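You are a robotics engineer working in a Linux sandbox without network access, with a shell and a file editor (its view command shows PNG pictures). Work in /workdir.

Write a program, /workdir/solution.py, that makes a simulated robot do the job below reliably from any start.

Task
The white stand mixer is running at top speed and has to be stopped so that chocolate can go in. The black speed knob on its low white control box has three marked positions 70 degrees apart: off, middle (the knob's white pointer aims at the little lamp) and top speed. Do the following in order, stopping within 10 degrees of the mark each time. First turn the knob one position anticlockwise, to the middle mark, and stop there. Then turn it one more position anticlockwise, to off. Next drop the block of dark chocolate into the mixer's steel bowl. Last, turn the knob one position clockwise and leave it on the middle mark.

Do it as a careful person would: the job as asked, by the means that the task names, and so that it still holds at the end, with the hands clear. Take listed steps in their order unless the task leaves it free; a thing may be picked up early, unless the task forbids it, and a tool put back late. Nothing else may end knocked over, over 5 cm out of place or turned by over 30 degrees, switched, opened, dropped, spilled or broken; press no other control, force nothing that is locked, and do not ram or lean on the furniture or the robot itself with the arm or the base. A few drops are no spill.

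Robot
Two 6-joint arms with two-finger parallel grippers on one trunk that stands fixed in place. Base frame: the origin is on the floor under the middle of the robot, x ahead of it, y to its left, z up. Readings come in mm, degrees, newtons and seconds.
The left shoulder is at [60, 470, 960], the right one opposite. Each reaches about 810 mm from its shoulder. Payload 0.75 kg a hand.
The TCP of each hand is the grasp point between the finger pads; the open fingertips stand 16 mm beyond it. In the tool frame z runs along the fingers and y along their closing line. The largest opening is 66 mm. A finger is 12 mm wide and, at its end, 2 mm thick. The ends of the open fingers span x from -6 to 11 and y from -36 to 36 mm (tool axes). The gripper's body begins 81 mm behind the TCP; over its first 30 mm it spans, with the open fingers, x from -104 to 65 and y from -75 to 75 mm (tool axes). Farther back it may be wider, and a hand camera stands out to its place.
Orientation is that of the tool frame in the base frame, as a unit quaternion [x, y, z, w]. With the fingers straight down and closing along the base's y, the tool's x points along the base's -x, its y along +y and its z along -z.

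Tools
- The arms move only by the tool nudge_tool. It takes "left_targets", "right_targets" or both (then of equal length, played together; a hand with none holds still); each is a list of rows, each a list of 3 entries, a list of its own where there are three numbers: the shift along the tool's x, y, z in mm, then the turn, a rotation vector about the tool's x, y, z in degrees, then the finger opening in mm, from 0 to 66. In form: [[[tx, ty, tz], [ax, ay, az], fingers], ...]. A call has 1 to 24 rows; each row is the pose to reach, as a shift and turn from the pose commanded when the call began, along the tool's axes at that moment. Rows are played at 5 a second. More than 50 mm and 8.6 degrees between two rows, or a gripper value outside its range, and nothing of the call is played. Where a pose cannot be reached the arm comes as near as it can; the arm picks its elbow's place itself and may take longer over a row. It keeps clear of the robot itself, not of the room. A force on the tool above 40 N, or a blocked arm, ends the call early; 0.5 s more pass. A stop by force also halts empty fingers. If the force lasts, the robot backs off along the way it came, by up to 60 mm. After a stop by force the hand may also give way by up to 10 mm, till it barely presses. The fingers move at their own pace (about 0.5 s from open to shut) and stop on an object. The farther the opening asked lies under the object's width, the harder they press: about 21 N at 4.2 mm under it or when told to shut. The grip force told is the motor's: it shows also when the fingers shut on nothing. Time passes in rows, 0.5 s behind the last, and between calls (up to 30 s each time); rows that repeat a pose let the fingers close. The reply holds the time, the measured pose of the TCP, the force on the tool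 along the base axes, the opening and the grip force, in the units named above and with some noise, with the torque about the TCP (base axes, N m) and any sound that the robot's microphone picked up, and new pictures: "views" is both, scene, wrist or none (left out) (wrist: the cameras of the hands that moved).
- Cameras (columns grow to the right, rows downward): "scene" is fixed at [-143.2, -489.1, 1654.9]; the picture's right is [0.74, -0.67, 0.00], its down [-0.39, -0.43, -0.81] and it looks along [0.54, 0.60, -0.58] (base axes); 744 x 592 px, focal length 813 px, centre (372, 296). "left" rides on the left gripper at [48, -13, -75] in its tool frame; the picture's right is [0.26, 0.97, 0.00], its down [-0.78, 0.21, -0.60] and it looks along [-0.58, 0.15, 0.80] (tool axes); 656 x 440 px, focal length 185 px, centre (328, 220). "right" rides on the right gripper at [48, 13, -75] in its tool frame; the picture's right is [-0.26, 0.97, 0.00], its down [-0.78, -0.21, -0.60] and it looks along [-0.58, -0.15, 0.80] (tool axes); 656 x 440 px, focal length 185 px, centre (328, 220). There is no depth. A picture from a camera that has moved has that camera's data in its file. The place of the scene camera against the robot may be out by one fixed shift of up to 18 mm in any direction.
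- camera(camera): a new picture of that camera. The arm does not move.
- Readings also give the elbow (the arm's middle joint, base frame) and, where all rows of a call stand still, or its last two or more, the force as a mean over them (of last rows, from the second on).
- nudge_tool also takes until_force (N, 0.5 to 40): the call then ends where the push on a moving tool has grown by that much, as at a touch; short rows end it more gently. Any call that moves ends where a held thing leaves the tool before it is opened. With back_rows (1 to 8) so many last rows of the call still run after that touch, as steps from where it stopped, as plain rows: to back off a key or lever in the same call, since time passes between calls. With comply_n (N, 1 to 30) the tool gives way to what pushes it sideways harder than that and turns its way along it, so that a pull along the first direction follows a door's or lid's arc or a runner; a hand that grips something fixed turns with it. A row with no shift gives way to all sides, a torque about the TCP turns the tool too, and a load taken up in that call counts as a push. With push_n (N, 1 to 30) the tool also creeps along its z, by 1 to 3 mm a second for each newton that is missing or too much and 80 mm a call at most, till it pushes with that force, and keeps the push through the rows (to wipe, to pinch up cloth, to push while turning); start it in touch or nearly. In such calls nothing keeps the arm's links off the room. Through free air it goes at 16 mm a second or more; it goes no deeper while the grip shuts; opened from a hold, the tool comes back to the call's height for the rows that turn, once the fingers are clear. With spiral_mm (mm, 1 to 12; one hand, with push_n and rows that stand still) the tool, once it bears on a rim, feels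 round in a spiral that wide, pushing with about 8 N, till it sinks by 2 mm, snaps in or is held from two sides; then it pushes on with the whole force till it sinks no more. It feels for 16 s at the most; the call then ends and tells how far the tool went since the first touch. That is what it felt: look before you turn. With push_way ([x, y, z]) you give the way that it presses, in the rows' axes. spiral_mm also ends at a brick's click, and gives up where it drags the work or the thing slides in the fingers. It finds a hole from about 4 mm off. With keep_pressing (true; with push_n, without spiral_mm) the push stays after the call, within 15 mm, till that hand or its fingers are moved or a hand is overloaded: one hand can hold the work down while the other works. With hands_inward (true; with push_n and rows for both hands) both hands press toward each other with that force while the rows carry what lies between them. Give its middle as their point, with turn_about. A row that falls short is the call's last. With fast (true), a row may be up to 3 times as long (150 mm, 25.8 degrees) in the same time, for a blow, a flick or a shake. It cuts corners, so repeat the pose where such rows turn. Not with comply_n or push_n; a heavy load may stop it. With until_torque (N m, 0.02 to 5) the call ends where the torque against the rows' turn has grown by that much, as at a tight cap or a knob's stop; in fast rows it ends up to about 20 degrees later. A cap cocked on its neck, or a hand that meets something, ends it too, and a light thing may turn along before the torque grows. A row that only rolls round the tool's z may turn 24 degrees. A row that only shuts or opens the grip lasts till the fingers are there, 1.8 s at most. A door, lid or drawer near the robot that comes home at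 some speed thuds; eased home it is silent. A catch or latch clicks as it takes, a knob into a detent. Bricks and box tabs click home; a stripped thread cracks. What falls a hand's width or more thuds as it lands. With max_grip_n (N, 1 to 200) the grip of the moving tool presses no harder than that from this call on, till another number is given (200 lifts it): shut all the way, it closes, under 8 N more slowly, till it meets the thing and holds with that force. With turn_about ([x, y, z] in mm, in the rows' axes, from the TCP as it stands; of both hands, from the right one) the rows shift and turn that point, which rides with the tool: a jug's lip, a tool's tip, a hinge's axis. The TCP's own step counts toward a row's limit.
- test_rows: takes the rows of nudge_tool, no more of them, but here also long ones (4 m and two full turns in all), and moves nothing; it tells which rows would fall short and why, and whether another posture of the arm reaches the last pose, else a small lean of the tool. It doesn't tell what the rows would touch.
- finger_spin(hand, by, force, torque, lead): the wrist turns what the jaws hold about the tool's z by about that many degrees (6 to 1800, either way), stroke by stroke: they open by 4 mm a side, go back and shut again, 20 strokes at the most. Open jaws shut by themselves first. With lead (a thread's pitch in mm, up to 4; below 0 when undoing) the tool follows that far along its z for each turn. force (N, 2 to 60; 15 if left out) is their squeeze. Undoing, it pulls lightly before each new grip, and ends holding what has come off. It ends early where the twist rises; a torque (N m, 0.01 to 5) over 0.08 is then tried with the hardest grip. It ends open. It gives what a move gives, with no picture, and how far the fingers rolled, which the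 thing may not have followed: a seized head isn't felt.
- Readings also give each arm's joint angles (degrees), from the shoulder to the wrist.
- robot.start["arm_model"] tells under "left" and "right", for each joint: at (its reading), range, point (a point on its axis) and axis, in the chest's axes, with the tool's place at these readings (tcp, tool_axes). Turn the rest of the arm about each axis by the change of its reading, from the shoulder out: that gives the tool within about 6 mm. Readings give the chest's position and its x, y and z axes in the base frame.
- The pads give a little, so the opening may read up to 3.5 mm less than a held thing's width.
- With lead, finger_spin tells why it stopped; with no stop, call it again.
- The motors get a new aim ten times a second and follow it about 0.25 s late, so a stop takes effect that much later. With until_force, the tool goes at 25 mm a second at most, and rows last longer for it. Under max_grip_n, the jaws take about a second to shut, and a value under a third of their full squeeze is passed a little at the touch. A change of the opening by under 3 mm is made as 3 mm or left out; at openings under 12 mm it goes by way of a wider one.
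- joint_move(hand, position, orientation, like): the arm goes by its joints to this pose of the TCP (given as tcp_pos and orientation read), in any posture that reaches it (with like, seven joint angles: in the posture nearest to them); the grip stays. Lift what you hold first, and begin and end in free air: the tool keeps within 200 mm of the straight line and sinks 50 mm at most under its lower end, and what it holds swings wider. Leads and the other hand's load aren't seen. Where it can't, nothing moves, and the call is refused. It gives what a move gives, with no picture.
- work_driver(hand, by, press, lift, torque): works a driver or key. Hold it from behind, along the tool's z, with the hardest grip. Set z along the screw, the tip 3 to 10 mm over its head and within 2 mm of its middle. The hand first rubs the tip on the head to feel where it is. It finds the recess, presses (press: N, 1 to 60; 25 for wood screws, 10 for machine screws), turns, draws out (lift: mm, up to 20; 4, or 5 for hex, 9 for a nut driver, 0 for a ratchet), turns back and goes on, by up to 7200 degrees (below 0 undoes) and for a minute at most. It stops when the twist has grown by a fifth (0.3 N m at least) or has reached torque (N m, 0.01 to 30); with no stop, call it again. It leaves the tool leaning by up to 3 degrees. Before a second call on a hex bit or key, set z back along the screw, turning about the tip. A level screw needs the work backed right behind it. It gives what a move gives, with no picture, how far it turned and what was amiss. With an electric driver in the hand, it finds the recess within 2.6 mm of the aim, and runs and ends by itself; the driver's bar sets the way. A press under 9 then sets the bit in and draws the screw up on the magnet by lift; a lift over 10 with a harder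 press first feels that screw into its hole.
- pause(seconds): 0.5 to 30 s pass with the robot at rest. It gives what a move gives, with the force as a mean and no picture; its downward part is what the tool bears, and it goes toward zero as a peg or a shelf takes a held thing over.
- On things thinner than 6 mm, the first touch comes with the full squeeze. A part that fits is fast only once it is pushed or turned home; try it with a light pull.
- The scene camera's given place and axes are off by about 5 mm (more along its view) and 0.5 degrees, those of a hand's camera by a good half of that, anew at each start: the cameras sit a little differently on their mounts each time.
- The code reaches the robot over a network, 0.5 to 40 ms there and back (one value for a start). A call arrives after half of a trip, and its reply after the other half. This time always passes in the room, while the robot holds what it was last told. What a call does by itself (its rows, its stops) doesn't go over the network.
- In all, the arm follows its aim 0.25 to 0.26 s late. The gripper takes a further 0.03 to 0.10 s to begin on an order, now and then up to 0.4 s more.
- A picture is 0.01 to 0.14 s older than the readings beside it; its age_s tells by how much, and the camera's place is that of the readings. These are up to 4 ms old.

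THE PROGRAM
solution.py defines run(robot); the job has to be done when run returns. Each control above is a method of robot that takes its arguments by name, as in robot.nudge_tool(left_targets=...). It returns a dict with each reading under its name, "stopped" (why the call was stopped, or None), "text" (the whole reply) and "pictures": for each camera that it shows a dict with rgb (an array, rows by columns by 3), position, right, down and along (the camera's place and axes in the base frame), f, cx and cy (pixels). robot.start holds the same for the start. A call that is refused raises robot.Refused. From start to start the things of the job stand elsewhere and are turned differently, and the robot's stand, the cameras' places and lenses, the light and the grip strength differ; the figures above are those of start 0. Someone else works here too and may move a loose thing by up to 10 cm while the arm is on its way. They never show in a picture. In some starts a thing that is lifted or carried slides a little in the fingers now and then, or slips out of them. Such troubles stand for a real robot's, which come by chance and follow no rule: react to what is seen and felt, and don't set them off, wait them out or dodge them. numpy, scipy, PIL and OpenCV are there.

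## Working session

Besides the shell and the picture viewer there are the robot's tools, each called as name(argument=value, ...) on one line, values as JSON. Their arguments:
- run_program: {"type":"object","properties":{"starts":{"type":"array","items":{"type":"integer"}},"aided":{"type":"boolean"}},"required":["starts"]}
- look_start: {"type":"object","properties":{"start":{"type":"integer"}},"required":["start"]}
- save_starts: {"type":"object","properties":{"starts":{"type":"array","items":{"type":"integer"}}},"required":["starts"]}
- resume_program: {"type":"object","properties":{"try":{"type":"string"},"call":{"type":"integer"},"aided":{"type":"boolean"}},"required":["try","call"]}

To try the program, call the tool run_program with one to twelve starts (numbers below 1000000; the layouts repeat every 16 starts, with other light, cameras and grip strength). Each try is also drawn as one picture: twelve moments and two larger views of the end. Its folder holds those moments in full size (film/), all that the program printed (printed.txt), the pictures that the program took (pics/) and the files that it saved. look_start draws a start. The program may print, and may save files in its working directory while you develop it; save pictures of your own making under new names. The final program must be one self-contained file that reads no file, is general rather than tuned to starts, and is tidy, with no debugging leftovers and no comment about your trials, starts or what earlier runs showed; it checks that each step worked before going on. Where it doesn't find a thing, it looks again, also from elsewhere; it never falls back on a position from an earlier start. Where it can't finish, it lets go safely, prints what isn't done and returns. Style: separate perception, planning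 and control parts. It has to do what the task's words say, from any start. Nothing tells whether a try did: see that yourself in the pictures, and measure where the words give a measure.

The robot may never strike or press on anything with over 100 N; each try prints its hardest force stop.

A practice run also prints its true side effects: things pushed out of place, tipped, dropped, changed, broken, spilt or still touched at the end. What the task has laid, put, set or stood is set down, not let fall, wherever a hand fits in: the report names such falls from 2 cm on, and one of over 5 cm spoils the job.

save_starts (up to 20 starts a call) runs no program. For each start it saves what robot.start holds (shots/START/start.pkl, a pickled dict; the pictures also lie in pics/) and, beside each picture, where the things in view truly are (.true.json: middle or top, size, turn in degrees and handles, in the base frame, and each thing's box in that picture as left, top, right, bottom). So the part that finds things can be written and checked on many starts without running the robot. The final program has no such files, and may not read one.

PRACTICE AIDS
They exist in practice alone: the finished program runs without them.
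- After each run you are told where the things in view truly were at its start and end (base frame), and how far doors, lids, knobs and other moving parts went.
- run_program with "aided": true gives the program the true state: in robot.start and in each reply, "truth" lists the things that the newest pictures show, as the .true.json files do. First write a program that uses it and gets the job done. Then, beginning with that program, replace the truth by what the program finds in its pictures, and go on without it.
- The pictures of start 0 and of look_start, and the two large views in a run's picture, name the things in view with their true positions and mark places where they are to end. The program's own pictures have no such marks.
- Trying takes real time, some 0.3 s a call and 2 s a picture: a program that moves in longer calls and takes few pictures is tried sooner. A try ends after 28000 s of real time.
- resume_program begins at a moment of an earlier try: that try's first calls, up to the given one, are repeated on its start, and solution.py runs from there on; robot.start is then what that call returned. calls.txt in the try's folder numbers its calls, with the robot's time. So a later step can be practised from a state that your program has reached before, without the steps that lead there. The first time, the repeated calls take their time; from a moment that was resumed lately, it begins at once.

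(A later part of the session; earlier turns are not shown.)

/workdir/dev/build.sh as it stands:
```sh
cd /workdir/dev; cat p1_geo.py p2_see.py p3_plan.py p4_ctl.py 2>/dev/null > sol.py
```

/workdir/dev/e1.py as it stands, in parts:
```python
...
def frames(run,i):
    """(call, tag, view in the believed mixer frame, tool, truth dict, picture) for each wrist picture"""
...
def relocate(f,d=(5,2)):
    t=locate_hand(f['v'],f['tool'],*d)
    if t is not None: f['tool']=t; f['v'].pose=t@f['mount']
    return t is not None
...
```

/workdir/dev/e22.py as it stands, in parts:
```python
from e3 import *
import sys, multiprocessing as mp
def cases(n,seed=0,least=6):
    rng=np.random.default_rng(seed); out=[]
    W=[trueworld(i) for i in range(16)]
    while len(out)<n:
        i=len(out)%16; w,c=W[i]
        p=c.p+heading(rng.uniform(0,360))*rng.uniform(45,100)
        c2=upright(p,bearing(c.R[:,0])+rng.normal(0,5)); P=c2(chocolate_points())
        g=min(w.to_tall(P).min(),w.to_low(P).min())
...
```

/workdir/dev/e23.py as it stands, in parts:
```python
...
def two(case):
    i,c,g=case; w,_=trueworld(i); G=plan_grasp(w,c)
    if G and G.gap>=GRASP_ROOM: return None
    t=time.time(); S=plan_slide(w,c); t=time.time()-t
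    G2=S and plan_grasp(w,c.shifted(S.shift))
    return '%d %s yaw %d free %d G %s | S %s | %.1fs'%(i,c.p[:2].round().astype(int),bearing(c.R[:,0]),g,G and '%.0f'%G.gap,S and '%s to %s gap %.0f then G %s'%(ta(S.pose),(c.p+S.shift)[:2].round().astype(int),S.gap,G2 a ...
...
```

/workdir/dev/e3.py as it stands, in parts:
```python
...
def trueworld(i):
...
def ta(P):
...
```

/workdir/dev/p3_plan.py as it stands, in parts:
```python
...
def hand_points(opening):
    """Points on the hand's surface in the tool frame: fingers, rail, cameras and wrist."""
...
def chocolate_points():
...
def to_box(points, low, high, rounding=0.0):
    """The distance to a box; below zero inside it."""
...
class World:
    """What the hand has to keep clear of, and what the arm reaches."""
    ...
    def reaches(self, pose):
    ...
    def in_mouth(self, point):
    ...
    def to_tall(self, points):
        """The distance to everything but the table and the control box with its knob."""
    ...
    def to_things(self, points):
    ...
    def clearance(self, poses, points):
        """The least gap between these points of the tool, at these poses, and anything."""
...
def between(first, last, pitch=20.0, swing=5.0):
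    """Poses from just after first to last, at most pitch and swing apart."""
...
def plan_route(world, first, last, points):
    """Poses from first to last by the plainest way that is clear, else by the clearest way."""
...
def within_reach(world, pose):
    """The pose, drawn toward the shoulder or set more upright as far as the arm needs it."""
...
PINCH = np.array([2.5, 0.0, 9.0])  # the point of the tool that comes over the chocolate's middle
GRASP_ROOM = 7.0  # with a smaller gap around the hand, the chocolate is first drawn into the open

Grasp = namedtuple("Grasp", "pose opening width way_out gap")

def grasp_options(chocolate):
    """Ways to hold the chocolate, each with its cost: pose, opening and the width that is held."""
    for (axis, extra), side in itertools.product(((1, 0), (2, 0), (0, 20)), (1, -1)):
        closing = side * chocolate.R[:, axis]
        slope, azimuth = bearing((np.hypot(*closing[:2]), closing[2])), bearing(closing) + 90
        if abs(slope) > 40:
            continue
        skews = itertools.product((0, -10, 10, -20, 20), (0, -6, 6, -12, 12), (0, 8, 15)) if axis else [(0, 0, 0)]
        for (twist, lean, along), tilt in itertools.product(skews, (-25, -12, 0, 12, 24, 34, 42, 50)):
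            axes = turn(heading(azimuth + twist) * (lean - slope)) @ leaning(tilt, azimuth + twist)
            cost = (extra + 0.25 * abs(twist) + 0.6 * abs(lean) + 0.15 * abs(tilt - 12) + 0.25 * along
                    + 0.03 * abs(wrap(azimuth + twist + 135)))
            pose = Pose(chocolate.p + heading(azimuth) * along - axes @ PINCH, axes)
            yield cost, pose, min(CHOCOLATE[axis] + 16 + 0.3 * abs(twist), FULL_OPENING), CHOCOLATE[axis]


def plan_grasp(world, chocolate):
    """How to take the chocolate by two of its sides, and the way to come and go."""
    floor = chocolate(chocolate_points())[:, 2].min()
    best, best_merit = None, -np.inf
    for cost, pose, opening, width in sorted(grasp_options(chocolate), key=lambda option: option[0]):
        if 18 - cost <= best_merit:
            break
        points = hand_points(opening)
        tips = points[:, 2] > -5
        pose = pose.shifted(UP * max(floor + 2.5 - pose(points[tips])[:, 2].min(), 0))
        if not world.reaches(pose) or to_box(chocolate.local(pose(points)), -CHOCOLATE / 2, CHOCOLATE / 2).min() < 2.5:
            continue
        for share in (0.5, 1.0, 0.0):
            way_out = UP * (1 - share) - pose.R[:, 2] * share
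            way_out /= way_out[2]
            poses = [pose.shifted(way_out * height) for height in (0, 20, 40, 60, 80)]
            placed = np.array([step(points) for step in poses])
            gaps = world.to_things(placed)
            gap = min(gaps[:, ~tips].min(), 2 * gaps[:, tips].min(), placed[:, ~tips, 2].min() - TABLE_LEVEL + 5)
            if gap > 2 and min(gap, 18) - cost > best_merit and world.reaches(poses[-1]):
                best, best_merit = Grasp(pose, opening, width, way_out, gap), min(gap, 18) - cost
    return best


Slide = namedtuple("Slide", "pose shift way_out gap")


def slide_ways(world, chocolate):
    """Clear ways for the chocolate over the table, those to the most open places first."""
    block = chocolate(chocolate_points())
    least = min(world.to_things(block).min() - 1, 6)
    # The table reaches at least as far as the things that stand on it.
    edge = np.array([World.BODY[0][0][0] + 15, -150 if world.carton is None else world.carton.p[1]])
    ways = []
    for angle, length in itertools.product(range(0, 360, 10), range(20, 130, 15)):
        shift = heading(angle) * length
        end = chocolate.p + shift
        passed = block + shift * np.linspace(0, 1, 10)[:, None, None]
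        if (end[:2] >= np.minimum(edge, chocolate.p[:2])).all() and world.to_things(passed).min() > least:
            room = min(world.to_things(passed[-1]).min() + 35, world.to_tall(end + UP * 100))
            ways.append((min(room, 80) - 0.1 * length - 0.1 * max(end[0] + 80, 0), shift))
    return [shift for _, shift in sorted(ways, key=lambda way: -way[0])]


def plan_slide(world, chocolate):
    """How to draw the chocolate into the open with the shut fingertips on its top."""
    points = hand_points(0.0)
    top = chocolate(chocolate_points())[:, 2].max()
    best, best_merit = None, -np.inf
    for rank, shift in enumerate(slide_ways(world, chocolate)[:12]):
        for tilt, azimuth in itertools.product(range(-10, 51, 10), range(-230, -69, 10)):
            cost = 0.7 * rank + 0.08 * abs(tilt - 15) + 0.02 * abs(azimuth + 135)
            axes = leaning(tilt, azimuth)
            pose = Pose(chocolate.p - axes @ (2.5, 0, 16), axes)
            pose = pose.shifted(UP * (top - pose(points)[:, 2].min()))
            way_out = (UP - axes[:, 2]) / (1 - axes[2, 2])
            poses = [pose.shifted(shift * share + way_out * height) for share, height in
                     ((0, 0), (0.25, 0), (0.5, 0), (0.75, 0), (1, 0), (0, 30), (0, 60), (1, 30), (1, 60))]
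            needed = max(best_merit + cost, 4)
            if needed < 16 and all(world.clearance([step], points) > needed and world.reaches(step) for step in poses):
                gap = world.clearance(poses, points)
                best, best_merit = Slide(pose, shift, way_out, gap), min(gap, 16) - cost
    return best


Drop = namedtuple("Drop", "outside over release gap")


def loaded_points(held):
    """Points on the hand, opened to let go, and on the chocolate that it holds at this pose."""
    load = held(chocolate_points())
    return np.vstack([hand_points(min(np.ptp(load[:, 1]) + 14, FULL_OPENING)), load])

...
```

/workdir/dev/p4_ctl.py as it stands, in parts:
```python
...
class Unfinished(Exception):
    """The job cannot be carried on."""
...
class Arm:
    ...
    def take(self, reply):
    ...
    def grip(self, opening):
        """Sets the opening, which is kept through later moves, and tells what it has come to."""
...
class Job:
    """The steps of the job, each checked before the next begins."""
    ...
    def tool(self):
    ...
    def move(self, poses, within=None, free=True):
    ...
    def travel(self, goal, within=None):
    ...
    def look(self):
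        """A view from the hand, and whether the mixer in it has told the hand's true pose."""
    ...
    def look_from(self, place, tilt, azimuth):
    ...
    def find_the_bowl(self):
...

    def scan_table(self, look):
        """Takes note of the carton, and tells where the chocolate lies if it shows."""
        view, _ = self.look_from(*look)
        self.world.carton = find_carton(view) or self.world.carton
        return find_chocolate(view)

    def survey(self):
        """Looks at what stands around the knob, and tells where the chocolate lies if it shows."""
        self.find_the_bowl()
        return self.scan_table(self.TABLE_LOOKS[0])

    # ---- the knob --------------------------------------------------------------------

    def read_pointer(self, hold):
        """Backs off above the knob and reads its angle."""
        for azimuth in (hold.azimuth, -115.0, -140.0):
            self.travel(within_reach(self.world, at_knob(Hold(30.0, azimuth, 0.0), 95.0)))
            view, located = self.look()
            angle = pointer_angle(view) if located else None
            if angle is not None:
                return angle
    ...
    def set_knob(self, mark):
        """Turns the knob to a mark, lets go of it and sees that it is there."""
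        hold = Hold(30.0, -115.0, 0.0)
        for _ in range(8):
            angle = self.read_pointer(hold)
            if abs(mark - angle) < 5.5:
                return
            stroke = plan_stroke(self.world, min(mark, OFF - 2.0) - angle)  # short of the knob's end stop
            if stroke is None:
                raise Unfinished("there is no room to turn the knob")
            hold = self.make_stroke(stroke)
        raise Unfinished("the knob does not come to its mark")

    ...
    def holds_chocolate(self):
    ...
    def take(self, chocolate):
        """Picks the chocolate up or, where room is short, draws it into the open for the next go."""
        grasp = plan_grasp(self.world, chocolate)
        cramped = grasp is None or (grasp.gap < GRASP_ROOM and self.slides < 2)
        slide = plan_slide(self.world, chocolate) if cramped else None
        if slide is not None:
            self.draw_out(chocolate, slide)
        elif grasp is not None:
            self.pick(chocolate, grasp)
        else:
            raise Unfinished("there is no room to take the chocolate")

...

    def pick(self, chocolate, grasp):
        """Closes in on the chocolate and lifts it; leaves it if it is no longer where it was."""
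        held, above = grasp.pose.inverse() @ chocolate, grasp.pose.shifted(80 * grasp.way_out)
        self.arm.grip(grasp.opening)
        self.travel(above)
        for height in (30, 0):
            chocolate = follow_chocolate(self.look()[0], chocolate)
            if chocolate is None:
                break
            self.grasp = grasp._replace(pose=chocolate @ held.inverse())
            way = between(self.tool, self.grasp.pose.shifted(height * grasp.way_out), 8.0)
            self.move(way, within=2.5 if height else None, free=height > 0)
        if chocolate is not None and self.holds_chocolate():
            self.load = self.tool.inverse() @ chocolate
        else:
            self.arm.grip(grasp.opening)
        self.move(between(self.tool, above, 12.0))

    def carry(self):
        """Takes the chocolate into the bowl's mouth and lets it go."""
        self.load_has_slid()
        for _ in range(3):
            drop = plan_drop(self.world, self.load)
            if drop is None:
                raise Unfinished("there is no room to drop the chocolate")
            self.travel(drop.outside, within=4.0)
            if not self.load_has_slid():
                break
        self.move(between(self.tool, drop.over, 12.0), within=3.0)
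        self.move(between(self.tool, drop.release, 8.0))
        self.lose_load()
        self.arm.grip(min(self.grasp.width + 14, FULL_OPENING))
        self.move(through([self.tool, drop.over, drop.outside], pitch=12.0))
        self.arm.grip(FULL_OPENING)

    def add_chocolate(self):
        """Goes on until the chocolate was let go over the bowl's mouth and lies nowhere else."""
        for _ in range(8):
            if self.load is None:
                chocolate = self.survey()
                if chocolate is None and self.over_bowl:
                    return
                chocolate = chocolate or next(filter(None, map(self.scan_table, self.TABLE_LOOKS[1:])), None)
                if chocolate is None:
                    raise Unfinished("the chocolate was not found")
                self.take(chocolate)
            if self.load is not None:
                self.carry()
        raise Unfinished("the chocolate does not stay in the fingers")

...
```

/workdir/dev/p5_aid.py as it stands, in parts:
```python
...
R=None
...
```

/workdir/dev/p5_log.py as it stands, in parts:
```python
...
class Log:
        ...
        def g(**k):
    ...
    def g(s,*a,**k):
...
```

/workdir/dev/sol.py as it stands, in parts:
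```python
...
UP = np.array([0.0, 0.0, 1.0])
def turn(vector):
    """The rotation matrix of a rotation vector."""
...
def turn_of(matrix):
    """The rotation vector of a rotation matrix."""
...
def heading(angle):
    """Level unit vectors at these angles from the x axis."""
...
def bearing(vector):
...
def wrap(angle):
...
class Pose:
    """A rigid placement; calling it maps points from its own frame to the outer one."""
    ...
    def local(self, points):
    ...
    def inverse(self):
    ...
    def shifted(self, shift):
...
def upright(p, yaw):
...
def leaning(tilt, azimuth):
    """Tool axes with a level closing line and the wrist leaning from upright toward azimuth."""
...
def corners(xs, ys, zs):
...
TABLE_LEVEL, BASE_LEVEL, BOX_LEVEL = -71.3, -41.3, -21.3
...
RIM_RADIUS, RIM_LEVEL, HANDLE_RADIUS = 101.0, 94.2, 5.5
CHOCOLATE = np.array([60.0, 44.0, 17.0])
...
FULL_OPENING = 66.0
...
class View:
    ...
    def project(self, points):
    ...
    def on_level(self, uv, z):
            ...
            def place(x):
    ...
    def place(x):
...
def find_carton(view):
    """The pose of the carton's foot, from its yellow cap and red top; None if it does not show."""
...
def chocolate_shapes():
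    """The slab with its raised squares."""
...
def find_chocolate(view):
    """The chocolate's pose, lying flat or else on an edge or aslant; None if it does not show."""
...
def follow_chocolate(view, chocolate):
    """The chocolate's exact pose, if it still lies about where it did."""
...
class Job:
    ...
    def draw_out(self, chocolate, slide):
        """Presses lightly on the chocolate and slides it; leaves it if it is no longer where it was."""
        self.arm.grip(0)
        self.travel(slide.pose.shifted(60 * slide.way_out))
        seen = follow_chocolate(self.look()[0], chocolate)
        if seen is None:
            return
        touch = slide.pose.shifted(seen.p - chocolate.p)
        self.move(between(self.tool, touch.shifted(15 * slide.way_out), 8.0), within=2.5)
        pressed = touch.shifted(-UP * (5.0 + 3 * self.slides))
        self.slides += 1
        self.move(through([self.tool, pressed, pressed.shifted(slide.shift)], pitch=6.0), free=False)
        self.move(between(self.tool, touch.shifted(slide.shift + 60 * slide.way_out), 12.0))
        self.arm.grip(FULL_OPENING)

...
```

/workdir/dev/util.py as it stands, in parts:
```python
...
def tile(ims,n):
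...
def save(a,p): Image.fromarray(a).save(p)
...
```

```bash
cd /workdir/dev; python3 - <<'E'
s=open('p3_plan.py').read()
old=s[s.index("    for (axis, extra), side in"):s.index("def plan_grasp")]
new='''    for axis, side in itertools.product((1, 2), (1, -1)):
        closing = side * chocolate.R[:, axis]
        slope, azimuth = bearing((np.hypot(*closing[:2]), closing[2])), bearing(closing) + 90
        if abs(slope) > 40:
            continue
        for twist, lean, along, tilt in itertools.product((0, -10, 10, -20, 20), (0, -6, 6), (0, 8, 15),
                                                          (-25, -12, 0, 12, 24, 34, 42, 50)):
            axes = turn(heading(azimuth + twist) * (lean - slope)) @ leaning(tilt, azimuth + twist)
            cost = (0.25 * abs(twist) + 0.6 * abs(lean) + 0.15 * abs(tilt - 12) + 0.25 * along
                    + 0.03 * abs(wrap(azimuth + twist + 135)))
            pose = Pose(chocolate.p + heading(azimuth) * along - axes @ PINCH, axes)
            yield cost, pose, min(CHOCOLATE[axis] + 16 + 0.3 * abs(twist), FULL_OPENING), CHOCOLATE[axis]


'''
s=s.replace(old,new)
open('p3_plan.py','w').write(s)
s=open('p4_ctl.py').read()
old=s[s.index("    def scan_table"):s.index("    # ---- the knob")]
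new='''    def scan_table(self, look):
        """Takes note of the carton, and tells where the chocolate lies if it shows outside the bowl."""
        view, _ = self.look_from(*look)
        self.world.carton = find_carton(view) or self.world.carton
        chocolate = find_chocolate(view)
        if chocolate is None or self.world.in_mouth(view.on_level(view.project(chocolate.p), RIM_LEVEL)):
            return None
        return chocolate

    def find_the_chocolate(self, go):
        """Looks from one place after another until it shows; each new go begins at the next place."""
        first = go % len(self.TABLE_LOOKS)
        return next(filter(None, map(self.scan_table, self.TABLE_LOOKS[first:] + self.TABLE_LOOKS[:first])), None)

    def survey(self):
        """Looks at what stands around the knob."""
        self.find_the_bowl()
        self.scan_table(self.TABLE_LOOKS[0])

'''
s=s.replace(old,new)
old=s[s.index("    def pick("):s.index("    def carry")]
new='''    def close_in(self, chocolate, grasp):
        """Lowers the open fingers beside the chocolate; tells its pose, or None if it is no longer there."""
        held = grasp.pose.inverse() @ chocolate
        for height in (30, 0):
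            chocolate = follow_chocolate(self.look()[0], chocolate)
            if chocolate is None:
                return None
            self.grasp = grasp._replace(pose=chocolate @ held.inverse())
            way = between(self.tool, self.grasp.pose.shifted(height * grasp.way_out), 8.0)
            self.move(way, within=2.5 if height else None, free=height > 0)
        short = self.tool.p[2] - self.grasp.pose.p[2]
        if short > 2.5:
            self.move([self.grasp.pose.shifted(-UP * min(short, 6.0))], free=False)
        return chocolate

    def pick(self, chocolate, grasp):
        """Grips the chocolate and lifts it, or comes up empty."""
        above = grasp.pose.shifted(80 * grasp.way_out)
        self.arm.grip(grasp.opening)
        self.travel(above)
        chocolate = self.close_in(chocolate, grasp)
        if chocolate is not None and self.holds_chocolate():
            self.load = self.tool.inverse() @ chocolate
        else:
            self.arm.grip(grasp.opening)
        self.move(between(self.tool, above, 12.0))

'''
s=s.replace(old,new)
old=s[s.index("        for _ in range(8):\n            if self.load is None:"):s.index("                self.take(chocolate)")]
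new='''        for go in range(10):
            if self.load is None:
                self.find_the_bowl()
                chocolate = self.find_the_chocolate(go)
                if chocolate is None and self.over_bowl:
                    return
                if chocolate is None:
                    raise Unfinished("the chocolate was not found")
'''
s=s.replace(old,new)
open('p4_ctl.py','w').write(s)
E
sh build.sh
cat > e24.py <<'E'
from e3 import *
for i in range(16):
    w,c=trueworld(i); g=plan_grasp(w,c); s=''
    if not g or g.gap<GRASP_ROOM:
        S=plan_slide(w,c); s=S and 'slide %s to %s gap %d then %d'%(ta(S.pose),(c.p+S.shift)[:2].round(),S.gap,plan_grasp(w,c.shifted(S.shift)).gap)
    Ls=[within_reach(w,Pose(p,leaning(t,a))) for p,t,a in Job.TABLE_LOOKS]
    rs=[plan_route(w,a,b,hand_points(66.)) for a,b in zip(Ls,Ls[1:]+Ls[:1])]
    print(i,g and '%s lean %d tw %d gap %d'%(ta(g.pose),np.degrees(g.pose.R[2,1]),(bearing(g.pose.R[:,1])-bearing(c.R[:,1])+45)%90-45,g.gap),s,'| looks moved',[int(np.linalg.norm(L.p-l[0])) for L,l in zip(Ls,Job.TABLE_LOOKS)],'gaps',[int(w.clearance(r,hand_points(66.))) for r in rs])
E
python3 e24.py
```

```text
0 t11 az-89 lean 0 tw 0 gap 17  | looks moved [0, 0, 0, 35] gaps [44, 52, 89, 91]
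1 t34 az-155 lean 0 tw 0 gap 19  | looks moved [0, 0, 0, 0] gaps [44, 52, 68, 73]
2 t11 az-84 lean 0 tw 0 gap 25  | looks moved [0, 0, 0, 0] gaps [44, 52, 68, 73]
3 t11 az-190 lean 0 tw 0 gap 28  | looks moved [0, 0, 0, 30] gaps [44, 52, 86, 89]
4 t11 az-86 lean 0 tw -20 gap 9  | looks moved [0, 14, 0, 60] gaps [59, 65, 92, 94]
5 t50 az-183 lean 0 tw -20 gap 9  | looks moved [0, 15, 0, 65] gaps [59, 65, 91, 94]
6 t11 az-63 lean 0 tw 0 gap 20  | looks moved [0, 0, 0, 5] gaps [44, 52, 70, 75]
7 t13 az68 lean 5 tw 19 gap 11  | looks moved [0, 15, 0, 65] gaps [59, 65, 91, 94]
8 t11 az-69 lean 0 tw -9 gap 18  | looks moved [0, 0, 0, 29] gaps [44, 52, 86, 89]
9 t11 az-174 lean 0 tw -19 gap 17  | looks moved [0, 0, 0, 0] gaps [44, 52, 68, 73]
10 t11 az-69 lean 0 tw 0 gap 28  | looks moved [0, 0, 0, 24] gaps [44, 52, 85, 88]
11 t11 az-140 lean 0 tw 0 gap 28  | looks moved [0, 0, 0, 24] gaps [44, 52, 85, 88]
12 t13 az-85 lean -5 tw 0 gap 19  | looks moved [0, 0, 0, 50] gaps [44, 52, 92, 94]
13 t11 az-218 lean 0 tw 20 gap 4 slide t19 az-150 to [-107.  -77.] gap 17 then 23 | looks moved [0, 0, 0, 0] gaps [44, 52, 68, 72]
14 t34 az-189 lean 0 tw 0 gap 23  | looks moved [0, 0, 0, 35] gaps [44, 52, 89, 91]
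15 t6 az-62 lean -5 tw 0 gap 11  | looks moved [0, 0, 0, 0] gaps [44, 52, 68, 72]
```

```bash
cd /workdir/dev; python3 - <<'E'
s=open('p3_plan.py').read()
s=s.replace('''GRASP_ROOM = 7.0  # with a smaller gap around the hand, the chocolate is first drawn into the open
''','''FAIR_GRASP = 5.0  # with no grasp of this merit, the chocolate is first drawn into the open
''')
s=s.replace('''Grasp = namedtuple("Grasp", "pose opening width way_out gap")''','''# The merit of a grasp is the gap around the hand less a cost for holding askew.
Grasp = namedtuple("Grasp", "pose opening width way_out merit")''')
old=s[s.index("def plan_grasp"):s.index("Slide = ")]
new='''def plan_grasp(world, chocolate):
    """How to take the chocolate by two of its sides, and the way to come and go."""
    floor = chocolate(chocolate_points())[:, 2].min()
    best, best_merit = None, -np.inf
    for cost, pose, opening, width in sorted(grasp_options(chocolate), key=lambda option: option[0]):
        if 18 - cost <= best_merit:
            break
        points = hand_points(opening)
        tips = points[:, 2] > -5
        pose = pose.shifted(UP * max(floor + 2.5 - pose(points[tips])[:, 2].min(), 0))
        if not world.reaches(pose) or to_box(chocolate.local(pose(points)), -CHOCOLATE / 2, CHOCOLATE / 2).min() < 2.5:
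            continue
        for share in (0.5, 1.0, 0.0):
            way_out = UP * (1 - share) - pose.R[:, 2] * share
            way_out /= way_out[2]
            poses = [pose.shifted(way_out * height) for height in (0, 20, 40, 60, 80)]
            placed = np.array([step(points) for step in poses])
            gaps = world.to_things(placed)
            gap = min(gaps[:, ~tips].min(), 2 * gaps[:, tips].min(), placed[:, ~tips, 2].min() - TABLE_LEVEL + 5, 18)
            if gap > 2 and gap - cost > best_merit and world.reaches(poses[-1]):
                best_merit = gap - cost
                best = Grasp(pose, opening, width, way_out, best_merit)
    return best


'''
s=s.replace(old,new)
open('p3_plan.py','w').write(s)
s=open('p4_ctl.py').read()
s=s.replace("cramped = grasp is None or (grasp.gap < GRASP_ROOM and self.slides < 2)","cramped = grasp is None or (grasp.merit < FAIR_GRASP and self.slides < 2)")
open('p4_ctl.py','w').write(s)
E
sh build.sh; sed -i 's/g.gap<GRASP_ROOM/g.merit<FAIR_GRASP/; s/g\.gap/g.merit/g; s/c.shifted(S.shift)).gap/c.shifted(S.shift)).merit/' e24.py; sed -i 's/G.gap>=GRASP_ROOM/G.merit>=FAIR_GRASP/; s/G\.gap/G.merit/g; s/G2\.gap/G2.merit/g' e23.py e22.py; python3 e24.py | cut -d'|' -f1; OMP_NUM_THREADS=1 timeout 500 python3 e23.py 160 1 2 > e23.out; wc -l e23.out; awk '{for(i=1;i<=NF;i++) if($i=="then"){ if($(i+2)+0<5 || $(i-1)<10) print}} /S None/{print}' e23.out
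```

```text
0 t11 az-89 lean 0 tw 0 gap 15  
1 t34 az-155 lean 0 tw 0 gap 12  
2 t11 az-84 lean 0 tw 0 gap 16  
3 t11 az-190 lean 0 tw 0 gap 16  
4 t11 az-86 lean 0 tw -20 gap 3 slide t10 az-109 to [-110.  -70.] gap 17 then 15 
5 t50 az-183 lean 0 tw -20 gap -6 slide t19 az-200 to [-108.  -74.] gap 17 then 17 
6 t11 az-63 lean 0 tw 0 gap 15  
7 t13 az68 lean 5 tw 19 gap -1 slide t19 az-189 to [-98. -92.] gap 17 then 11 
8 t11 az-69 lean 0 tw -9 gap 13  
9 t11 az-174 lean 0 tw -19 gap 7  
10 t11 az-69 lean 0 tw 0 gap 16  
11 t11 az-140 lean 0 tw 0 gap 17  
12 t13 az-85 lean -5 tw 0 gap 12  
13 t11 az-218 lean 0 tw 20 gap -5 slide t19 az-150 to [-107.  -77.] gap 17 then 13 
14 t34 az-189 lean 0 tw 0 gap 13  
15 t6 az-62 lean -5 tw 0 gap 4 slide t19 az-170 to [-104.  -86.] gap 17 then 14 
46 e23.out
4 [  7 -90] yaw -66 free 9 G -5 | S t19 az-210 to [-103  -90] gap 9 then G 14 | 1.0s
7 [  15 -100] yaw -136 free 18 G 2 | S t29 az-210 to [-108  -79] gap 7 then G 15 | 1.2s
4 [ 19 -86] yaw -65 free 4 G -4 | S t29 az-200 to [-106  -86] gap 9 then G 14 | 1.1s
5 [  37 -120] yaw 10 free 20 G -1 | S None | 1.1s
5 [  28 -126] yaw 20 free 14 G None | S None | 1.1s
5 [  34 -137] yaw 12 free 13 G None | S None | 1.1s
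```

```bash
cd /workdir/dev; python3 - <<'E'
s=open('p3_plan.py').read()
old=s[s.index("def plan_slide"):s.index("Drop = ")]
new='''def plan_slide(world, chocolate):
    """How to draw the chocolate into the open with the shut fingertips on its top."""
    points = hand_points(0.0)
    top = chocolate(chocolate_points())[:, 2].max()

    def fits(pose, gap):
        return world.clearance([pose], points) > gap and world.reaches(pose)

    touches = []
    for tilt, azimuth in itertools.product(range(-20, 61, 10), range(-240, -59, 10)):
        axes = leaning(tilt, azimuth)
        pose = Pose(chocolate.p - axes @ FINGERTIP, axes)
        pose = pose.shifted(UP * (top - pose(points)[:, 2].min()))
        if fits(pose, 4):
            touches.append((0.08 * abs(tilt - 15) + 0.02 * abs(azimuth + 135), pose))
    best, best_merit = None, -np.inf
    for (rank, shift), (cost, pose) in itertools.product(enumerate(slide_ways(world, chocolate)), touches):
        cost += 0.5 * rank
        way_out = (UP - pose.R[:, 2]) / (1 - pose.R[2, 2])
        stages = ((0.5, 0), (0.25, 0), (0.75, 0), (1, 0), (0, 0), (0, 30), (0, 60), (1, 30), (1, 60))
        poses = [pose.shifted(shift * share + way_out * height) for share, height in stages]
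        needed = max(best_merit + cost, 4)
        if needed < 16 and all(fits(step, needed) for step in poses):
            best, best_merit = Slide(pose, shift, way_out), min(world.clearance(poses, points), 16) - cost
    return best


'''
s=s.replace(old,new)
s=s.replace('''Slide = namedtuple("Slide", "pose shift way_out gap")''','''FINGERTIP = np.array([2.5, 0.0, 16.0])

Slide = namedtuple("Slide", "pose shift way_out")''')
open('p3_plan.py','w').write(s)
E
sh build.sh; cat > e25.py <<'E'
from e3 import *
for i,p,yaw in [(5,(37,-120),10),(5,(28,-126),20),(5,(34,-137),12),(7,(15,-100),-136),(3,(-20,-82),170),(9,(10,-140),-154),(14,(-100,-215),-9)]:
    w,c=trueworld(i); c=upright((*p,c.p[2]),yaw); out=[]
    for k in range(3):
        g=plan_grasp(w,c)
        if g and g.merit>=FAIR_GRASP: out.append('grasp %d'%g.merit); break
        t=time.time(); S=plan_slide(w,c); t=time.time()-t
        if not S: out.append('none (grasp %s) %.0fs'%(g and int(g.merit),t)); break
        c=c.shifted(S.shift); out.append('%s to %s gap %d %.0fs'%(ta(S.pose),c.p[:2].round(),w.clearance([S.pose.shifted(S.shift*s) for s in np.linspace(0,1,20)],hand_points(0.)),t))
    print(i,p,out)
E
python3 e25.py
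```

```text
5 (37, -120) ['none (grasp -5) 0s']
5 (28, -126) ['none (grasp None) 0s']
5 (34, -137) ['t59 az-80 to [  68. -131.] gap 5 0s', 'grasp 5']
7 (15, -100) ['t29 az-210 to [-108.  -78.] gap 7 0s', 'grasp 14']
3 (-20, -82) ['t0 az-120 to [-100.  -82.] gap 17 1s', 'grasp 16']
9 (10, -140) ['grasp 8']
14 (-100, -215) ['grasp 13']
```

```bash
cd /workdir/dev; cat > e26.py <<'E'
from e3 import *
w,c=trueworld(5); points=hand_points(0.)
for p in [(34,-128),(-5,-110),(-35,-100)]:
  print(p)
  for tilt in range(-10,71,10):
    row=[]
    for az in range(-240,-59,10):
        axes=leaning(tilt,az); pose=Pose(np.r_[p,0]-axes@FINGERTIP,axes); pose=pose.shifted(UP*(TABLE_LEVEL+17-pose(points)[:,2].min()))
        row.append('%3d%s'%(w.clearance([pose],points),' ' if w.reaches(pose) else '*'))
    print('%3d'%tilt,''.join(row))
E
python3 e26.py
```

```text
(34, -128)
-10 -15*-17* -8*  1* 13* 17* 17* 17* 15*  7*  2*  1*  0*  1*  7* 15* 10*  1*-10*
  0 -17*-16*-17*-13* -2*  4* 10* 14*  9*  0* -9*-10*-12* -4*  5*  0* -2*-14*-16*
 10 -11*-15*-18*-19 -18  -8  -7  -2   0  -9 -20 -21 -21 -10  -7  -8 -19 -21*-16*
 20   3* -8*-19 -20 -24 -23 -15 -17 -12 -14 -25 -26 -23 -19 -15 -22 -25 -19 -17*
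 30   8*  4* -8 -20 -25 -24 -23 -24 -23 -23 -26 -26 -23 -23 -23 -22 -25 -19  -8*
 40  -5* -5* -1 -12 -25 -24 -23 -24 -24 -24 -25 -25 -25 -24 -23 -22 -25 -13   0*
 50 -21*-15* -9  -5 -13 -23 -23 -24 -23 -26*-27*-25 -24 -24 -23 -22 -11  -1   8*
 60 -28*-21* -9   2  -5 -13 -23 -24 -23*-26*-27*-26 -22 -24 -22 -11  -1   8  17*
 70 -26*-22*-11   2   3  -5 -13 -24*-24*-26*-27*-25*-23 -22 -13  -1   7  17  17*
(-5, -110)
-10 -17 -24 -24 -21*-19*-12*  0*  4*  6* 12* 16* 12*  7*  3*  1*  0* -3* -5*  1 
  0  -3 -13 -22 -22 -22 -22 -16  -7  -1  -2   4   0  -6 -11 -12 -16 -12  -4  -2 
 10   6  -2 -12 -19 -20 -22 -24 -21 -14 -12  -9  -7 -17 -26 -25 -23 -13 -12 -16 
 20  17  12   1  -8 -18 -22 -25 -23 -24 -20 -22 -19 -16 -27 -25 -23 -23 -21 -28 
 30  11* 13  16   6  -3 -14 -22 -22 -24 -26 -25 -25 -25 -27 -26 -23 -25 -24 -26 
 40  -5*  2   6  15   8   0 -11 -22 -25 -26 -26 -26 -27 -25 -25 -23 -26 -25 -26 
 50 -14* -7   2  13  17  12   3 -10 -22 -26*-25*-27 -27 -25 -24 -23 -26 -25 -18 
 60 -15* -9   1  11  17  17  12   1 -10 -20*-26*-27*-27 -26 -24 -23 -25 -16  -7 
 70 -15* -5   1  14  17  17  17  11  -4*-11*-20*-27*-27*-26 -24 -23 -16  -8  -1 
(-35, -100)
-10 -10  -6 -16 -22 -23 -20 -18*-16* -4*  2* 13* 17* 17* 13* 11*  9   6   4   3 
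  0  -6  -1  -2  -8 -20 -20 -18 -20 -20  -7  -1   8   6  -1  -4  -6  -9 -10 -10 
 10   6   7   8   1  -5 -17 -18 -20 -22 -21 -15  -6  -5  -3 -12 -22 -23 -25 -15 
 20  16  17  17  17   7  -2 -13 -19 -23 -27 -24 -17 -20 -13 -13 -25 -27 -25 -20 
 30   7  11  17  17  17  13   3 -10 -22 -25 -26 -26 -26 -23 -23 -25 -24 -25 -26 
 40   0   8  17  17  17  17  17   5  -9 -24 -27 -24 -26 -24 -24 -25 -27 -25 -26 
 50  -1*  8  17  17  17  17  17  17   3 -12*-21*-24*-26 -24 -26 -26 -27 -24 -26 
 60  -2*  8  17  17  17  17  17  17  15  -1*-12*-20*-26 -24 -25 -25 -25 -24 -26 
 70  -5*  9  17  17  17  17  17  17  17*  7* -4*-13*-22*-24 -26 -27 -26 -24 -22 
```

```bash
cd /workdir/dev; python3 - <<'E'
s=open('p3_plan.py').read()
old=s[s.index("def slide_ways"):s.index("Drop = ")]
new='''def slide_ways(world, chocolate):
    """Clear ways for the chocolate toward the table in front of the knob, the best first."""
    block = chocolate(chocolate_points())
    least = min(world.to_things(block).min() - 1, 6)
    # The table reaches at least as far as the mixer and the carton that stand on it.
    low = np.minimum((World.BODY[0][0][0] + 15, -150 if world.carton is None else world.carton.p[1]), chocolate.p[:2])
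    high = np.maximum(World.CONTROL_BOX[0][:2], chocolate.p[:2] + (0, 40))
    ways = []
    for angle, length in itertools.product(range(0, 360, 10), range(20, 140, 15)):
        shift = heading(angle) * length
        end = chocolate.p + shift
        passed = block + shift * np.linspace(0, 1, 10)[:, None, None]
        if (low <= end[:2]).all() and (end[:2] <= high).all() and world.to_things(passed).min() > least:
            room = min(world.to_things(passed[-1]).min() + 35, world.to_tall(end + UP * 100), 80)
            ways.append((room - 0.1 * length - 0.1 * max(end[0] + 80, 0), shift))
    return [shift for _, shift in sorted(ways, key=lambda way: -way[0])]


def plan_slide(world, chocolate):
    """How to draw the chocolate into the open with the shut fingertips on its top."""
    points = hand_points(0.0)
    top = chocolate(chocolate_points())[:, 2].max()
    spots = [(0, chocolate.p)] + [(5, spot) for spot in chocolate(corners((-1, 1), (-1, 1), (0,)) * CHOCOLATE / 4)]

    def fits(pose, gap):
        return world.clearance([pose], points) > gap and world.reaches(pose)

    touches = []
    for (cost, spot), tilt, azimuth in itertools.product(spots, range(-20, 61, 10), range(-240, -89, 10)):
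        axes = leaning(tilt, azimuth)
        pose = Pose(spot - axes @ FINGERTIP, axes)
        pose = pose.shifted(UP * (top - pose(points)[:, 2].min()))
        if fits(pose, 4):
            touches.append((cost + 0.08 * abs(tilt - 15) + 0.02 * abs(azimuth + 135), pose))
    touches.sort(key=lambda touch: touch[0])
    stages = ((0.5, 0), (0.25, 0), (0.75, 0), (1, 0), (0, 0), (0, 30), (0, 60), (1, 30), (1, 60))
    best, best_merit = None, -np.inf
    for (rank, shift), (cost, pose) in itertools.product(enumerate(slide_ways(world, chocolate)), touches):
        cost += 0.5 * rank
        needed = max(best_merit + cost, 4)
        if needed >= 16:
            continue
        way_out = (UP - pose.R[:, 2]) / (1 - pose.R[2, 2])
        poses = [pose.shifted(shift * share + way_out * height) for share, height in stages]
        if all(fits(step, needed) for step in poses):
            best, best_merit = Slide(pose, shift, way_out), min(world.clearance(poses, points), 16) - cost
    return best


'''
s=s.replace(old,new)
open('p3_plan.py','w').write(s)
E
sh build.sh; python3 e25.py;  python3 e24.py | cut -d'|' -f1 | grep slide
```

```text
5 (37, -120) ['t29 az-220 to [-86. -98.] gap 7 1s', 'grasp 14']
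5 (28, -126) ['t59 az-200 to [  6. -99.] gap 12 1s', 't59 az-189 to [-103.  -80.] gap 17 1s', 'grasp 15']
5 (34, -137) ['t59 az-200 to [  22. -104.] gap 7 1s', 't59 az-189 to [-101.  -82.] gap 17 1s', 'grasp 17']
7 (15, -100) ['t50 az-200 to [-108.  -78.] gap 17 1s', 'grasp 14']
3 (-20, -82) ['t0 az-120 to [-100.  -82.] gap 17 1s', 'grasp 16']
9 (10, -140) ['grasp 8']
14 (-100, -215) ['grasp 13']Traceback (most recent call last):
  File "/workdir/dev/e24.py", line 5, in <module>
    S=plan_slide(w,c); s=S and 'slide %s to %s gap %d then %d'%(ta(S.pose),(c.p+S.shift)[:2].round(),S.gap,plan_grasp(w,c.shifted(S.shift)).merit)
                                                                                                     ^^^^^
AttributeError: 'Slide' object has no attribute 'gap'
```

```bash
cd /workdir/dev; sed -i 's/self.slides < 2)/self.slides < 3)/; s/(5.0 + 3 \* self.slides)/min(5.0 + 2 * self.slides, 10.0)/' p4_ctl.py; sed -i "s/gap %d then/then/; s/,S.gap,plan/,plan/" e24.py; sh build.sh; python3 e24.py | cut -d'|' -f1 | grep slide; cat sol.py p5_log.py > ../solution.py
```

```text
4 t11 az-86 lean 0 tw -20 gap 3 slide t10 az-109 to [-110.  -70.] then 15 
5 t50 az-183 lean 0 tw -20 gap -6 slide t19 az-200 to [-108.  -74.] then 17 
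7 t13 az68 lean 5 tw 19 gap -1 slide t19 az-189 to [-98. -92.] then 11 
13 t11 az-218 lean 0 tw 20 gap -5 slide t19 az-150 to [-107.  -77.] then 13 
15 t6 az-62 lean -5 tw 0 gap 4 slide t19 az-170 to [-104.  -86.] then 14 
```

run_program(starts=[36,37,39,45,47,43,40,46])

```text
start 36: the program ran to its end; ended at 190 s after 115 calls; force stops 0; side effects: none; picture: runs/012_start36/film.png
truly, at the start (base frame, mm): cream mixer speed dial middle [520.0, -25.0, 928.0], turned to 140.0 degrees (shut 0.0, open 140.0); chocolate block middle [445.0, -95.0, 868.0], turned -66.0 degrees; cream mixer bowl middle [532.0, 137.0, 958.0], turned 122.0 degrees; lid middle [485.0, -210.0, 991.0], turned -90.0 degrees; single cream carton middle [485.0, -210.0, 926.0], turned -90.0 degrees; cream mixer whisk middle [515.0, 130.0, 962.0], turned to 9889.7 degrees (shut 0.0, open 360.0)
truly, at the end (base frame, mm): cream mixer speed dial middle [520.0, -25.0, 928.0], turned to 71.5 degrees (shut 0.0, open 140.0); cream mixer bowl middle [532.0, 137.0, 958.0], turned 122.0 degrees; lid middle [485.0, -210.0, 991.0], turned -90.0 degrees; single cream carton middle [485.0, -210.0, 926.0], turned -90.0 degrees; cream mixer head middle [601.0, 130.0, 1169.0], turned to -0.0 degrees (shut 0.0, open 58.0); cream mixer whisk middle [515.0, 130.0, 962.0], turned to 100641.2 degrees (shut 0.0, open 360.0); cream dish middle [725.0, -190.0, 891.0], turned -90.0 degrees
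truly, parts that move: cream mixer speed dial turns from 0 (shut) to 140 (open) degrees: 140 at the start, 1.5 to 140 on the way, 71.5 at the end; cream mixer whisk turns from 0 (shut) to 360 (open) degrees: 9889.7 at the start, 9889.7 to 100641 on the way, 100641 at the end; cream mixer head turns from 0 (shut) to 58 (open) degrees: -0 at the start, -0 to -0 on the way, -0 at the end
-70 2 1 68 slide pick 68 -2

start 37: the program ran to its end; ended at 97 s after 61 calls; force stops 0; side effects: none; picture: runs/012_start37/film.png
truly, at the start (base frame, mm): cream mixer speed dial middle [520.0, -25.0, 928.0], turned to 140.0 degrees (shut 0.0, open 140.0); chocolate block middle [468.0, -131.0, 868.0], turned 17.0 degrees; cream mixer bowl middle [506.0, 115.0, 958.0], turned 29.0 degrees; lid middle [485.0, -210.0, 991.0], turned -90.0 degrees; single cream carton middle [485.0, -210.0, 926.0], turned -90.0 degrees; cream mixer whisk middle [515.0, 130.0, 962.0], turned to 9889.7 degrees (shut 0.0, open 360.0)
truly, at the end (base frame, mm): cream mixer speed dial middle [520.0, -25.0, 928.0], turned to 3.5 degrees (shut 0.0, open 140.0); chocolate block middle [468.0, -131.0, 868.0], turned 17.0 degrees; cream mixer bowl middle [506.0, 115.0, 958.0], turned 29.0 degrees; lid middle [485.0, -210.0, 991.0], turned -90.0 degrees; single cream carton middle [485.0, -210.0, 926.0], turned -90.0 degrees; cream mixer head middle [601.0, 130.0, 1169.0], turned to -0.0 degrees (shut 0.0, open 58.0); cream mixer whisk middle [515.0, 130.0, 962.0], turned to 74157.6 degrees (shut 0.0, open 360.0); cream dish middle [725.0, -190.0, 891.0], turned -90.0 degrees
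truly, parts that move: cream mixer speed dial turns from 0 (shut) to 140 (open) degrees: 140 at the start, 3.5 to 140 on the way, 3.5 at the end; cream mixer whisk turns from 0 (shut) to 360 (open) degrees: 9889.7 at the start, 9889.7 to 74157.6 on the way, 74157.6 at the end; cream mixer head turns from 0 (shut) to 58 (open) degrees: -0 at the start, -0 to -0 on the way, -0 at the end
-70 -1 -1 66 slide Not done: drop the chocolate into the bowl; turn the knob back to the middle mark.  Reason: the bowl was not found.

start 39: the program ran to its end; ended at 175 s after 108 calls; force stops 0; side effects: none; picture: runs/012_start39/film.png
truly, at the start (base frame, mm): cream mixer speed dial middle [520.0, -25.0, 928.0], turned to 140.0 degrees (shut 0.0, open 140.0); chocolate block middle [455.0, -129.0, 868.0], turned -132.0 degrees; cream mixer bowl middle [498.0, 141.0, 958.0], turned -63.0 degrees; lid middle [485.0, -210.0, 991.0], turned -90.0 degrees; single cream carton middle [485.0, -210.0, 926.0], turned -90.0 degrees; cream mixer whisk middle [515.0, 130.0, 962.0], turned to 9889.7 degrees (shut 0.0, open 360.0)
truly, at the end (base frame, mm): cream mixer speed dial middle [520.0, -25.0, 928.0], turned to 71.5 degrees (shut 0.0, open 140.0); chocolate block middle [478.0, 129.0, 902.0], turned -19.0 degrees; cream mixer bowl middle [497.0, 141.0, 958.0], turned -63.0 degrees; lid middle [485.0, -210.0, 991.0], turned -90.0 degrees; single cream carton middle [485.0, -210.0, 926.0], turned -90.0 degrees; cream mixer head middle [601.0, 130.0, 1169.0], turned to -0.0 degrees (shut 0.0, open 58.0); cream mixer whisk middle [515.0, 130.0, 962.0], turned to 80427.6 degrees (shut 0.0, open 360.0); cream dish middle [725.0, -190.0, 891.0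], turned -90.0 degrees
truly, parts that move: cream mixer speed dial turns from 0 (shut) to 140 (open) degrees: 140 at the start, 1.4 to 140 on the way, 71.5 at the end; cream mixer whisk turns from 0 (shut) to 360 (open) degrees: 9889.7 at the start, 9889.7 to 80427.6 on the way, 80427.6 at the end; cream mixer head turns from 0 (shut) to 58 (open) degrees: -0 at the start, -0 to -0 on the way, -0 at the end
-70 -0 -1 69 slide pick 69 -1

start 45: the program ran to its end; ended at 95 s after 59 calls; force stops 0; side effects: none; picture: runs/012_start45/film.png
truly, at the start (base frame, mm): cream mixer speed dial middle [470.0, -75.0, 928.0], turned to 140.0 degrees (shut 0.0, open 140.0); chocolate block middle [385.0, -91.0, 868.0], turned -58.0 degrees; cream mixer bowl middle [472.0, 65.0, 958.0], turned 32.0 degrees; lid middle [435.0, -260.0, 991.0], turned -90.0 degrees; single cream carton middle [435.0, -260.0, 926.0], turned -90.0 degrees
truly, at the end (base frame, mm): cream mixer speed dial middle [470.0, -75.0, 928.0], turned to 1.5 degrees (shut 0.0, open 140.0); chocolate block middle [385.0, -91.0, 868.0], turned -58.0 degrees; cream mixer bowl middle [472.0, 65.0, 958.0], turned 32.0 degrees; lid middle [435.0, -260.0, 991.0], turned -90.0 degrees; single cream carton middle [435.0, -260.0, 926.0], turned -90.0 degrees; cream mixer head middle [551.0, 80.0, 1169.0], turned to -0.0 degrees (shut 0.0, open 58.0); cream mixer whisk middle [465.0, 80.0, 962.0], turned to 71072.8 degrees (shut 0.0, open 360.0); cream dish middle [675.0, -240.0, 891.0], turned -90.0 degrees
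truly, parts that move: cream mixer speed dial turns from 0 (shut) to 140 (open) degrees: 140 at the start, 1.5 to 140 on the way, 1.5 at the end; cream mixer head turns from 0 (shut) to 58 (open) degrees: -0 at the start, -0 to -0 on the way, -0 at the end; cream mixer whisk turns from 0 (shut) to 360 (open) degrees: 21111.2 at the start, 21111.2 to 71072.8 on the way, 71072.8 at the end
-70 0 1 69 slide Not done: drop the chocolate into the bowl; turn the knob back to the middle mark.  Reason: the bowl was not found.

start 47: the program ran to its end; ended at 179 s after 113 calls; force stops 0; side effects: none; picture: runs/012_start47/film.png
truly, at the start (base frame, mm): cream mixer speed dial middle [470.0, -75.0, 928.0], turned to 140.0 degrees (shut 0.0, open 140.0); chocolate block middle [366.0, -96.0, 868.0], turned -62.0 degrees; cream mixer bowl middle [449.0, 71.0, 958.0], turned -47.0 degrees; lid middle [435.0, -260.0, 991.0], turned -90.0 degrees; single cream carton middle [435.0, -260.0, 926.0], turned -90.0 degrees
truly, at the end (base frame, mm): cream mixer speed dial middle [470.0, -75.0, 928.0], turned to 71.9 degrees (shut 0.0, open 140.0); cream mixer bowl middle [449.0, 71.0, 958.0], turned -46.0 degrees; lid middle [435.0, -260.0, 991.0], turned -90.0 degrees; single cream carton middle [435.0, -260.0, 926.0], turned -90.0 degrees; cream mixer head middle [551.0, 80.0, 1169.0], turned to -0.0 degrees (shut 0.0, open 58.0); cream mixer whisk middle [465.0, 80.0, 962.0], turned to 77603.3 degrees (shut 0.0, open 360.0); cream dish middle [675.0, -240.0, 891.0], turned -90.0 degrees
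truly, parts that move: cream mixer speed dial turns from 0 (shut) to 140 (open) degrees: 140 at the start, 1.6 to 140 on the way, 71.9 at the end; cream mixer head turns from 0 (shut) to 58 (open) degrees: -0 at the start, -0 to -0 on the way, -0 at the end; cream mixer whisk turns from 0 (shut) to 360 (open) degrees: 20913.1 at the start, 20913.1 to 77603.3 on the way, 77603.3 at the end
-70 -0 -1 69 slide pick 68 -3

start 43: the program ran to its end; ended at 149 s after 97 calls; force stops 0; side effects: none; picture: runs/012_start43/film.png
truly, at the start (base frame, mm): cream mixer speed dial middle [470.0, -25.0, 928.0], turned to 140.0 degrees (shut 0.0, open 140.0); chocolate block middle [354.0, -51.0, 868.0], turned 40.0 degrees; cream mixer bowl middle [485.0, 134.0, 958.0], turned 87.0 degrees; lid middle [435.0, -210.0, 991.0], turned -90.0 degrees; single cream carton middle [435.0, -210.0, 926.0], turned -90.0 degrees; cream mixer head middle [551.0, 130.0, 1169.0], turned to -0.0 degrees (shut 0.0, open 58.0); cream mixer whisk middle [465.0, 130.0, 962.0], turned to 9889.7 degrees (shut 0.0, open 360.0)
truly, at the end (base frame, mm): cream mixer speed dial middle [470.0, -25.0, 928.0], turned to 70.3 degrees (shut 0.0, open 140.0); chocolate block middle [497.0, 179.0, 902.0], turned 106.0 degrees; cream mixer bowl middle [485.0, 134.0, 958.0], turned 87.0 degrees; lid middle [435.0, -210.0, 991.0], turned -90.0 degrees; single cream carton middle [435.0, -210.0, 926.0], turned -90.0 degrees; cream mixer head middle [551.0, 130.0, 1169.0], turned to -0.0 degrees (shut 0.0, open 58.0); cream mixer whisk middle [465.0, 130.0, 962.0], turned to 79328.8 degrees (shut 0.0, open 360.0); cream dish middle [675.0, -190.0, 891.0], turned -90.0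 degrees
truly, parts that move: cream mixer speed dial turns from 0 (shut) to 140 (open) degrees: 140 at the start, 2.9 to 140 on the way, 70.3 at the end; cream mixer head turns from 0 (shut) to 58 (open) degrees: -0 at the start, -0 to -0 on the way, -0 at the end; cream mixer whisk turns from 0 (shut) to 360 (open) degrees: 9889.7 at the start, 9889.7 to 79328.8 on the way, 79328.8 at the end
-70 -0 0 68 pick 67 -0

start 40: the program ran to its end; ended at 194 s after 133 calls; force stops 0; side effects: none; picture: runs/012_start40/film.png
truly, at the start (base frame, mm): cream mixer speed dial middle [520.0, -75.0, 928.0], turned to 140.0 degrees (shut 0.0, open 140.0); chocolate block middle [396.0, -107.0, 868.0], turned -60.0 degrees; cream mixer bowl middle [485.0, 62.0, 958.0], turned 79.0 degrees; lid middle [485.0, -260.0, 991.0], turned -90.0 degrees; single cream carton middle [485.0, -260.0, 926.0], turned -90.0 degrees
truly, at the end (base frame, mm): cream mixer speed dial middle [520.0, -75.0, 928.0], turned to 70.2 degrees (shut 0.0, open 140.0); chocolate block middle [459.0, 79.0, 902.0], turned -168.0 degrees; cream mixer bowl middle [484.0, 62.0, 958.0], turned 79.0 degrees; lid middle [485.0, -260.0, 991.0], turned -90.0 degrees; single cream carton middle [485.0, -260.0, 926.0], turned -90.0 degrees; cream mixer head middle [601.0, 80.0, 1169.0], turned to -0.0 degrees (shut 0.0, open 58.0); cream mixer whisk middle [515.0, 80.0, 962.0], turned to 108258.8 degrees (shut 0.0, open 360.0); cream dish middle [725.0, -240.0, 891.0], turned -90.0 degrees
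truly, parts that move: cream mixer speed dial turns from 0 (shut) to 140 (open) degrees: 140 at the start, 2.5 to 140 on the way, 70.2 at the end; cream mixer head turns from 0 (shut) to 58 (open) degrees: -0 at the start, -0 to -0 on the way, -0 at the end; cream mixer whisk turns from 0 (shut) to 360 (open) degrees: 21196.1 at the start, 21196.1 to 108259 on the way, 108259 at the end
-70 -35 -0 1 31 68 pick 67 33 -1

start 46: the program ran to its end; ended at 145 s after 96 calls; force stops 0; side effects: none; picture: runs/012_start46/film.png
truly, at the start (base frame, mm): cream mixer speed dial middle [520.0, -75.0, 928.0], turned to 140.0 degrees (shut 0.0, open 140.0); chocolate block middle [406.0, -203.0, 868.0], turned -9.0 degrees; cream mixer bowl middle [529.0, 100.0, 958.0], turned 89.0 degrees; lid middle [485.0, -260.0, 991.0], turned -90.0 degrees; single cream carton middle [485.0, -260.0, 926.0], turned -90.0 degrees
truly, at the end (base frame, mm): cream mixer speed dial middle [520.0, -75.0, 928.0], turned to 70.7 degrees (shut 0.0, open 140.0); chocolate block middle [561.0, 139.0, 902.0], turned -62.0 degrees; cream mixer bowl middle [529.0, 100.0, 958.0], turned 89.0 degrees; lid middle [485.0, -260.0, 991.0], turned -90.0 degrees; single cream carton middle [485.0, -260.0, 926.0], turned -90.0 degrees; cream mixer head middle [601.0, 80.0, 1169.0], turned to -0.0 degrees (shut 0.0, open 58.0); cream mixer whisk middle [515.0, 80.0, 962.0], turned to 77427.4 degrees (shut 0.0, open 360.0); cream dish middle [725.0, -240.0, 891.0], turned -90.0 degrees
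truly, parts that move: cream mixer speed dial turns from 0 (shut) to 140 (open) degrees: 140 at the start, 0.9 to 140 on the way, 70.7 at the end; cream mixer head turns from 0 (shut) to 58 (open) degrees: -0 at the start, -0 to -0 on the way, -0 at the end; cream mixer whisk turns from 0 (shut) to 360 (open) degrees: 21026.3 at the start, 21026.3 to 77427.4 on the way, 77427.4 at the end
-70 -0 0 70 pick 69 -1
```

```bash
cd /workdir/dev; cat > e27.py <<'E'
from e3 import *
ims=[]
for i in (37,45):
    F=frames(12,i); k=[j for j,f in enumerate(F) if f['tag']=='draw_out'][0]
    f0,f=F[k-1],F[k]
    relocate(f0,(2.5,1)); c=find_chocolate(f0['v']); w,ct=trueworld(i%16); print(i,'found',c.p,'true',ct.p)
    t0=f['tool']; ok=relocate(f,(2.5,1)); print(' located',ok,f['tool'].p-t0.p,turn_of(f['tool'].R@t0.R.T),'w',f['w'],follow_chocolate(f['v'],c))
    im=f['pic']['rgb'].copy(); im[f['v'].free==0]=(im[f['v'].free==0]*0.5+(0,60,0)).astype(np.uint8)
    for p in f['v'].project(c(chocolate_shapes()['block'].points)): cv2.circle(im,tuple(p.round().astype(int).tolist()),2,(255,255,0),-1)
    ims+=[im,F[k+1]['pic']['rgb']]
U.save(U.tile(ims,2),'tmp.png')
E
python3 e27.py
```

```text
37 found [ -51.8 -106.2  -62.8] true [ -52.  -106.   -62.8]
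 located False [0. 0. 0.] [0. 0. 0.] w 0.0 None
45 found [-85.  -15.2 -62.7] true [-85.  -16.  -62.8]
 located False [0. 0. 0.] [0. 0. 0.] w 0.0 None
```

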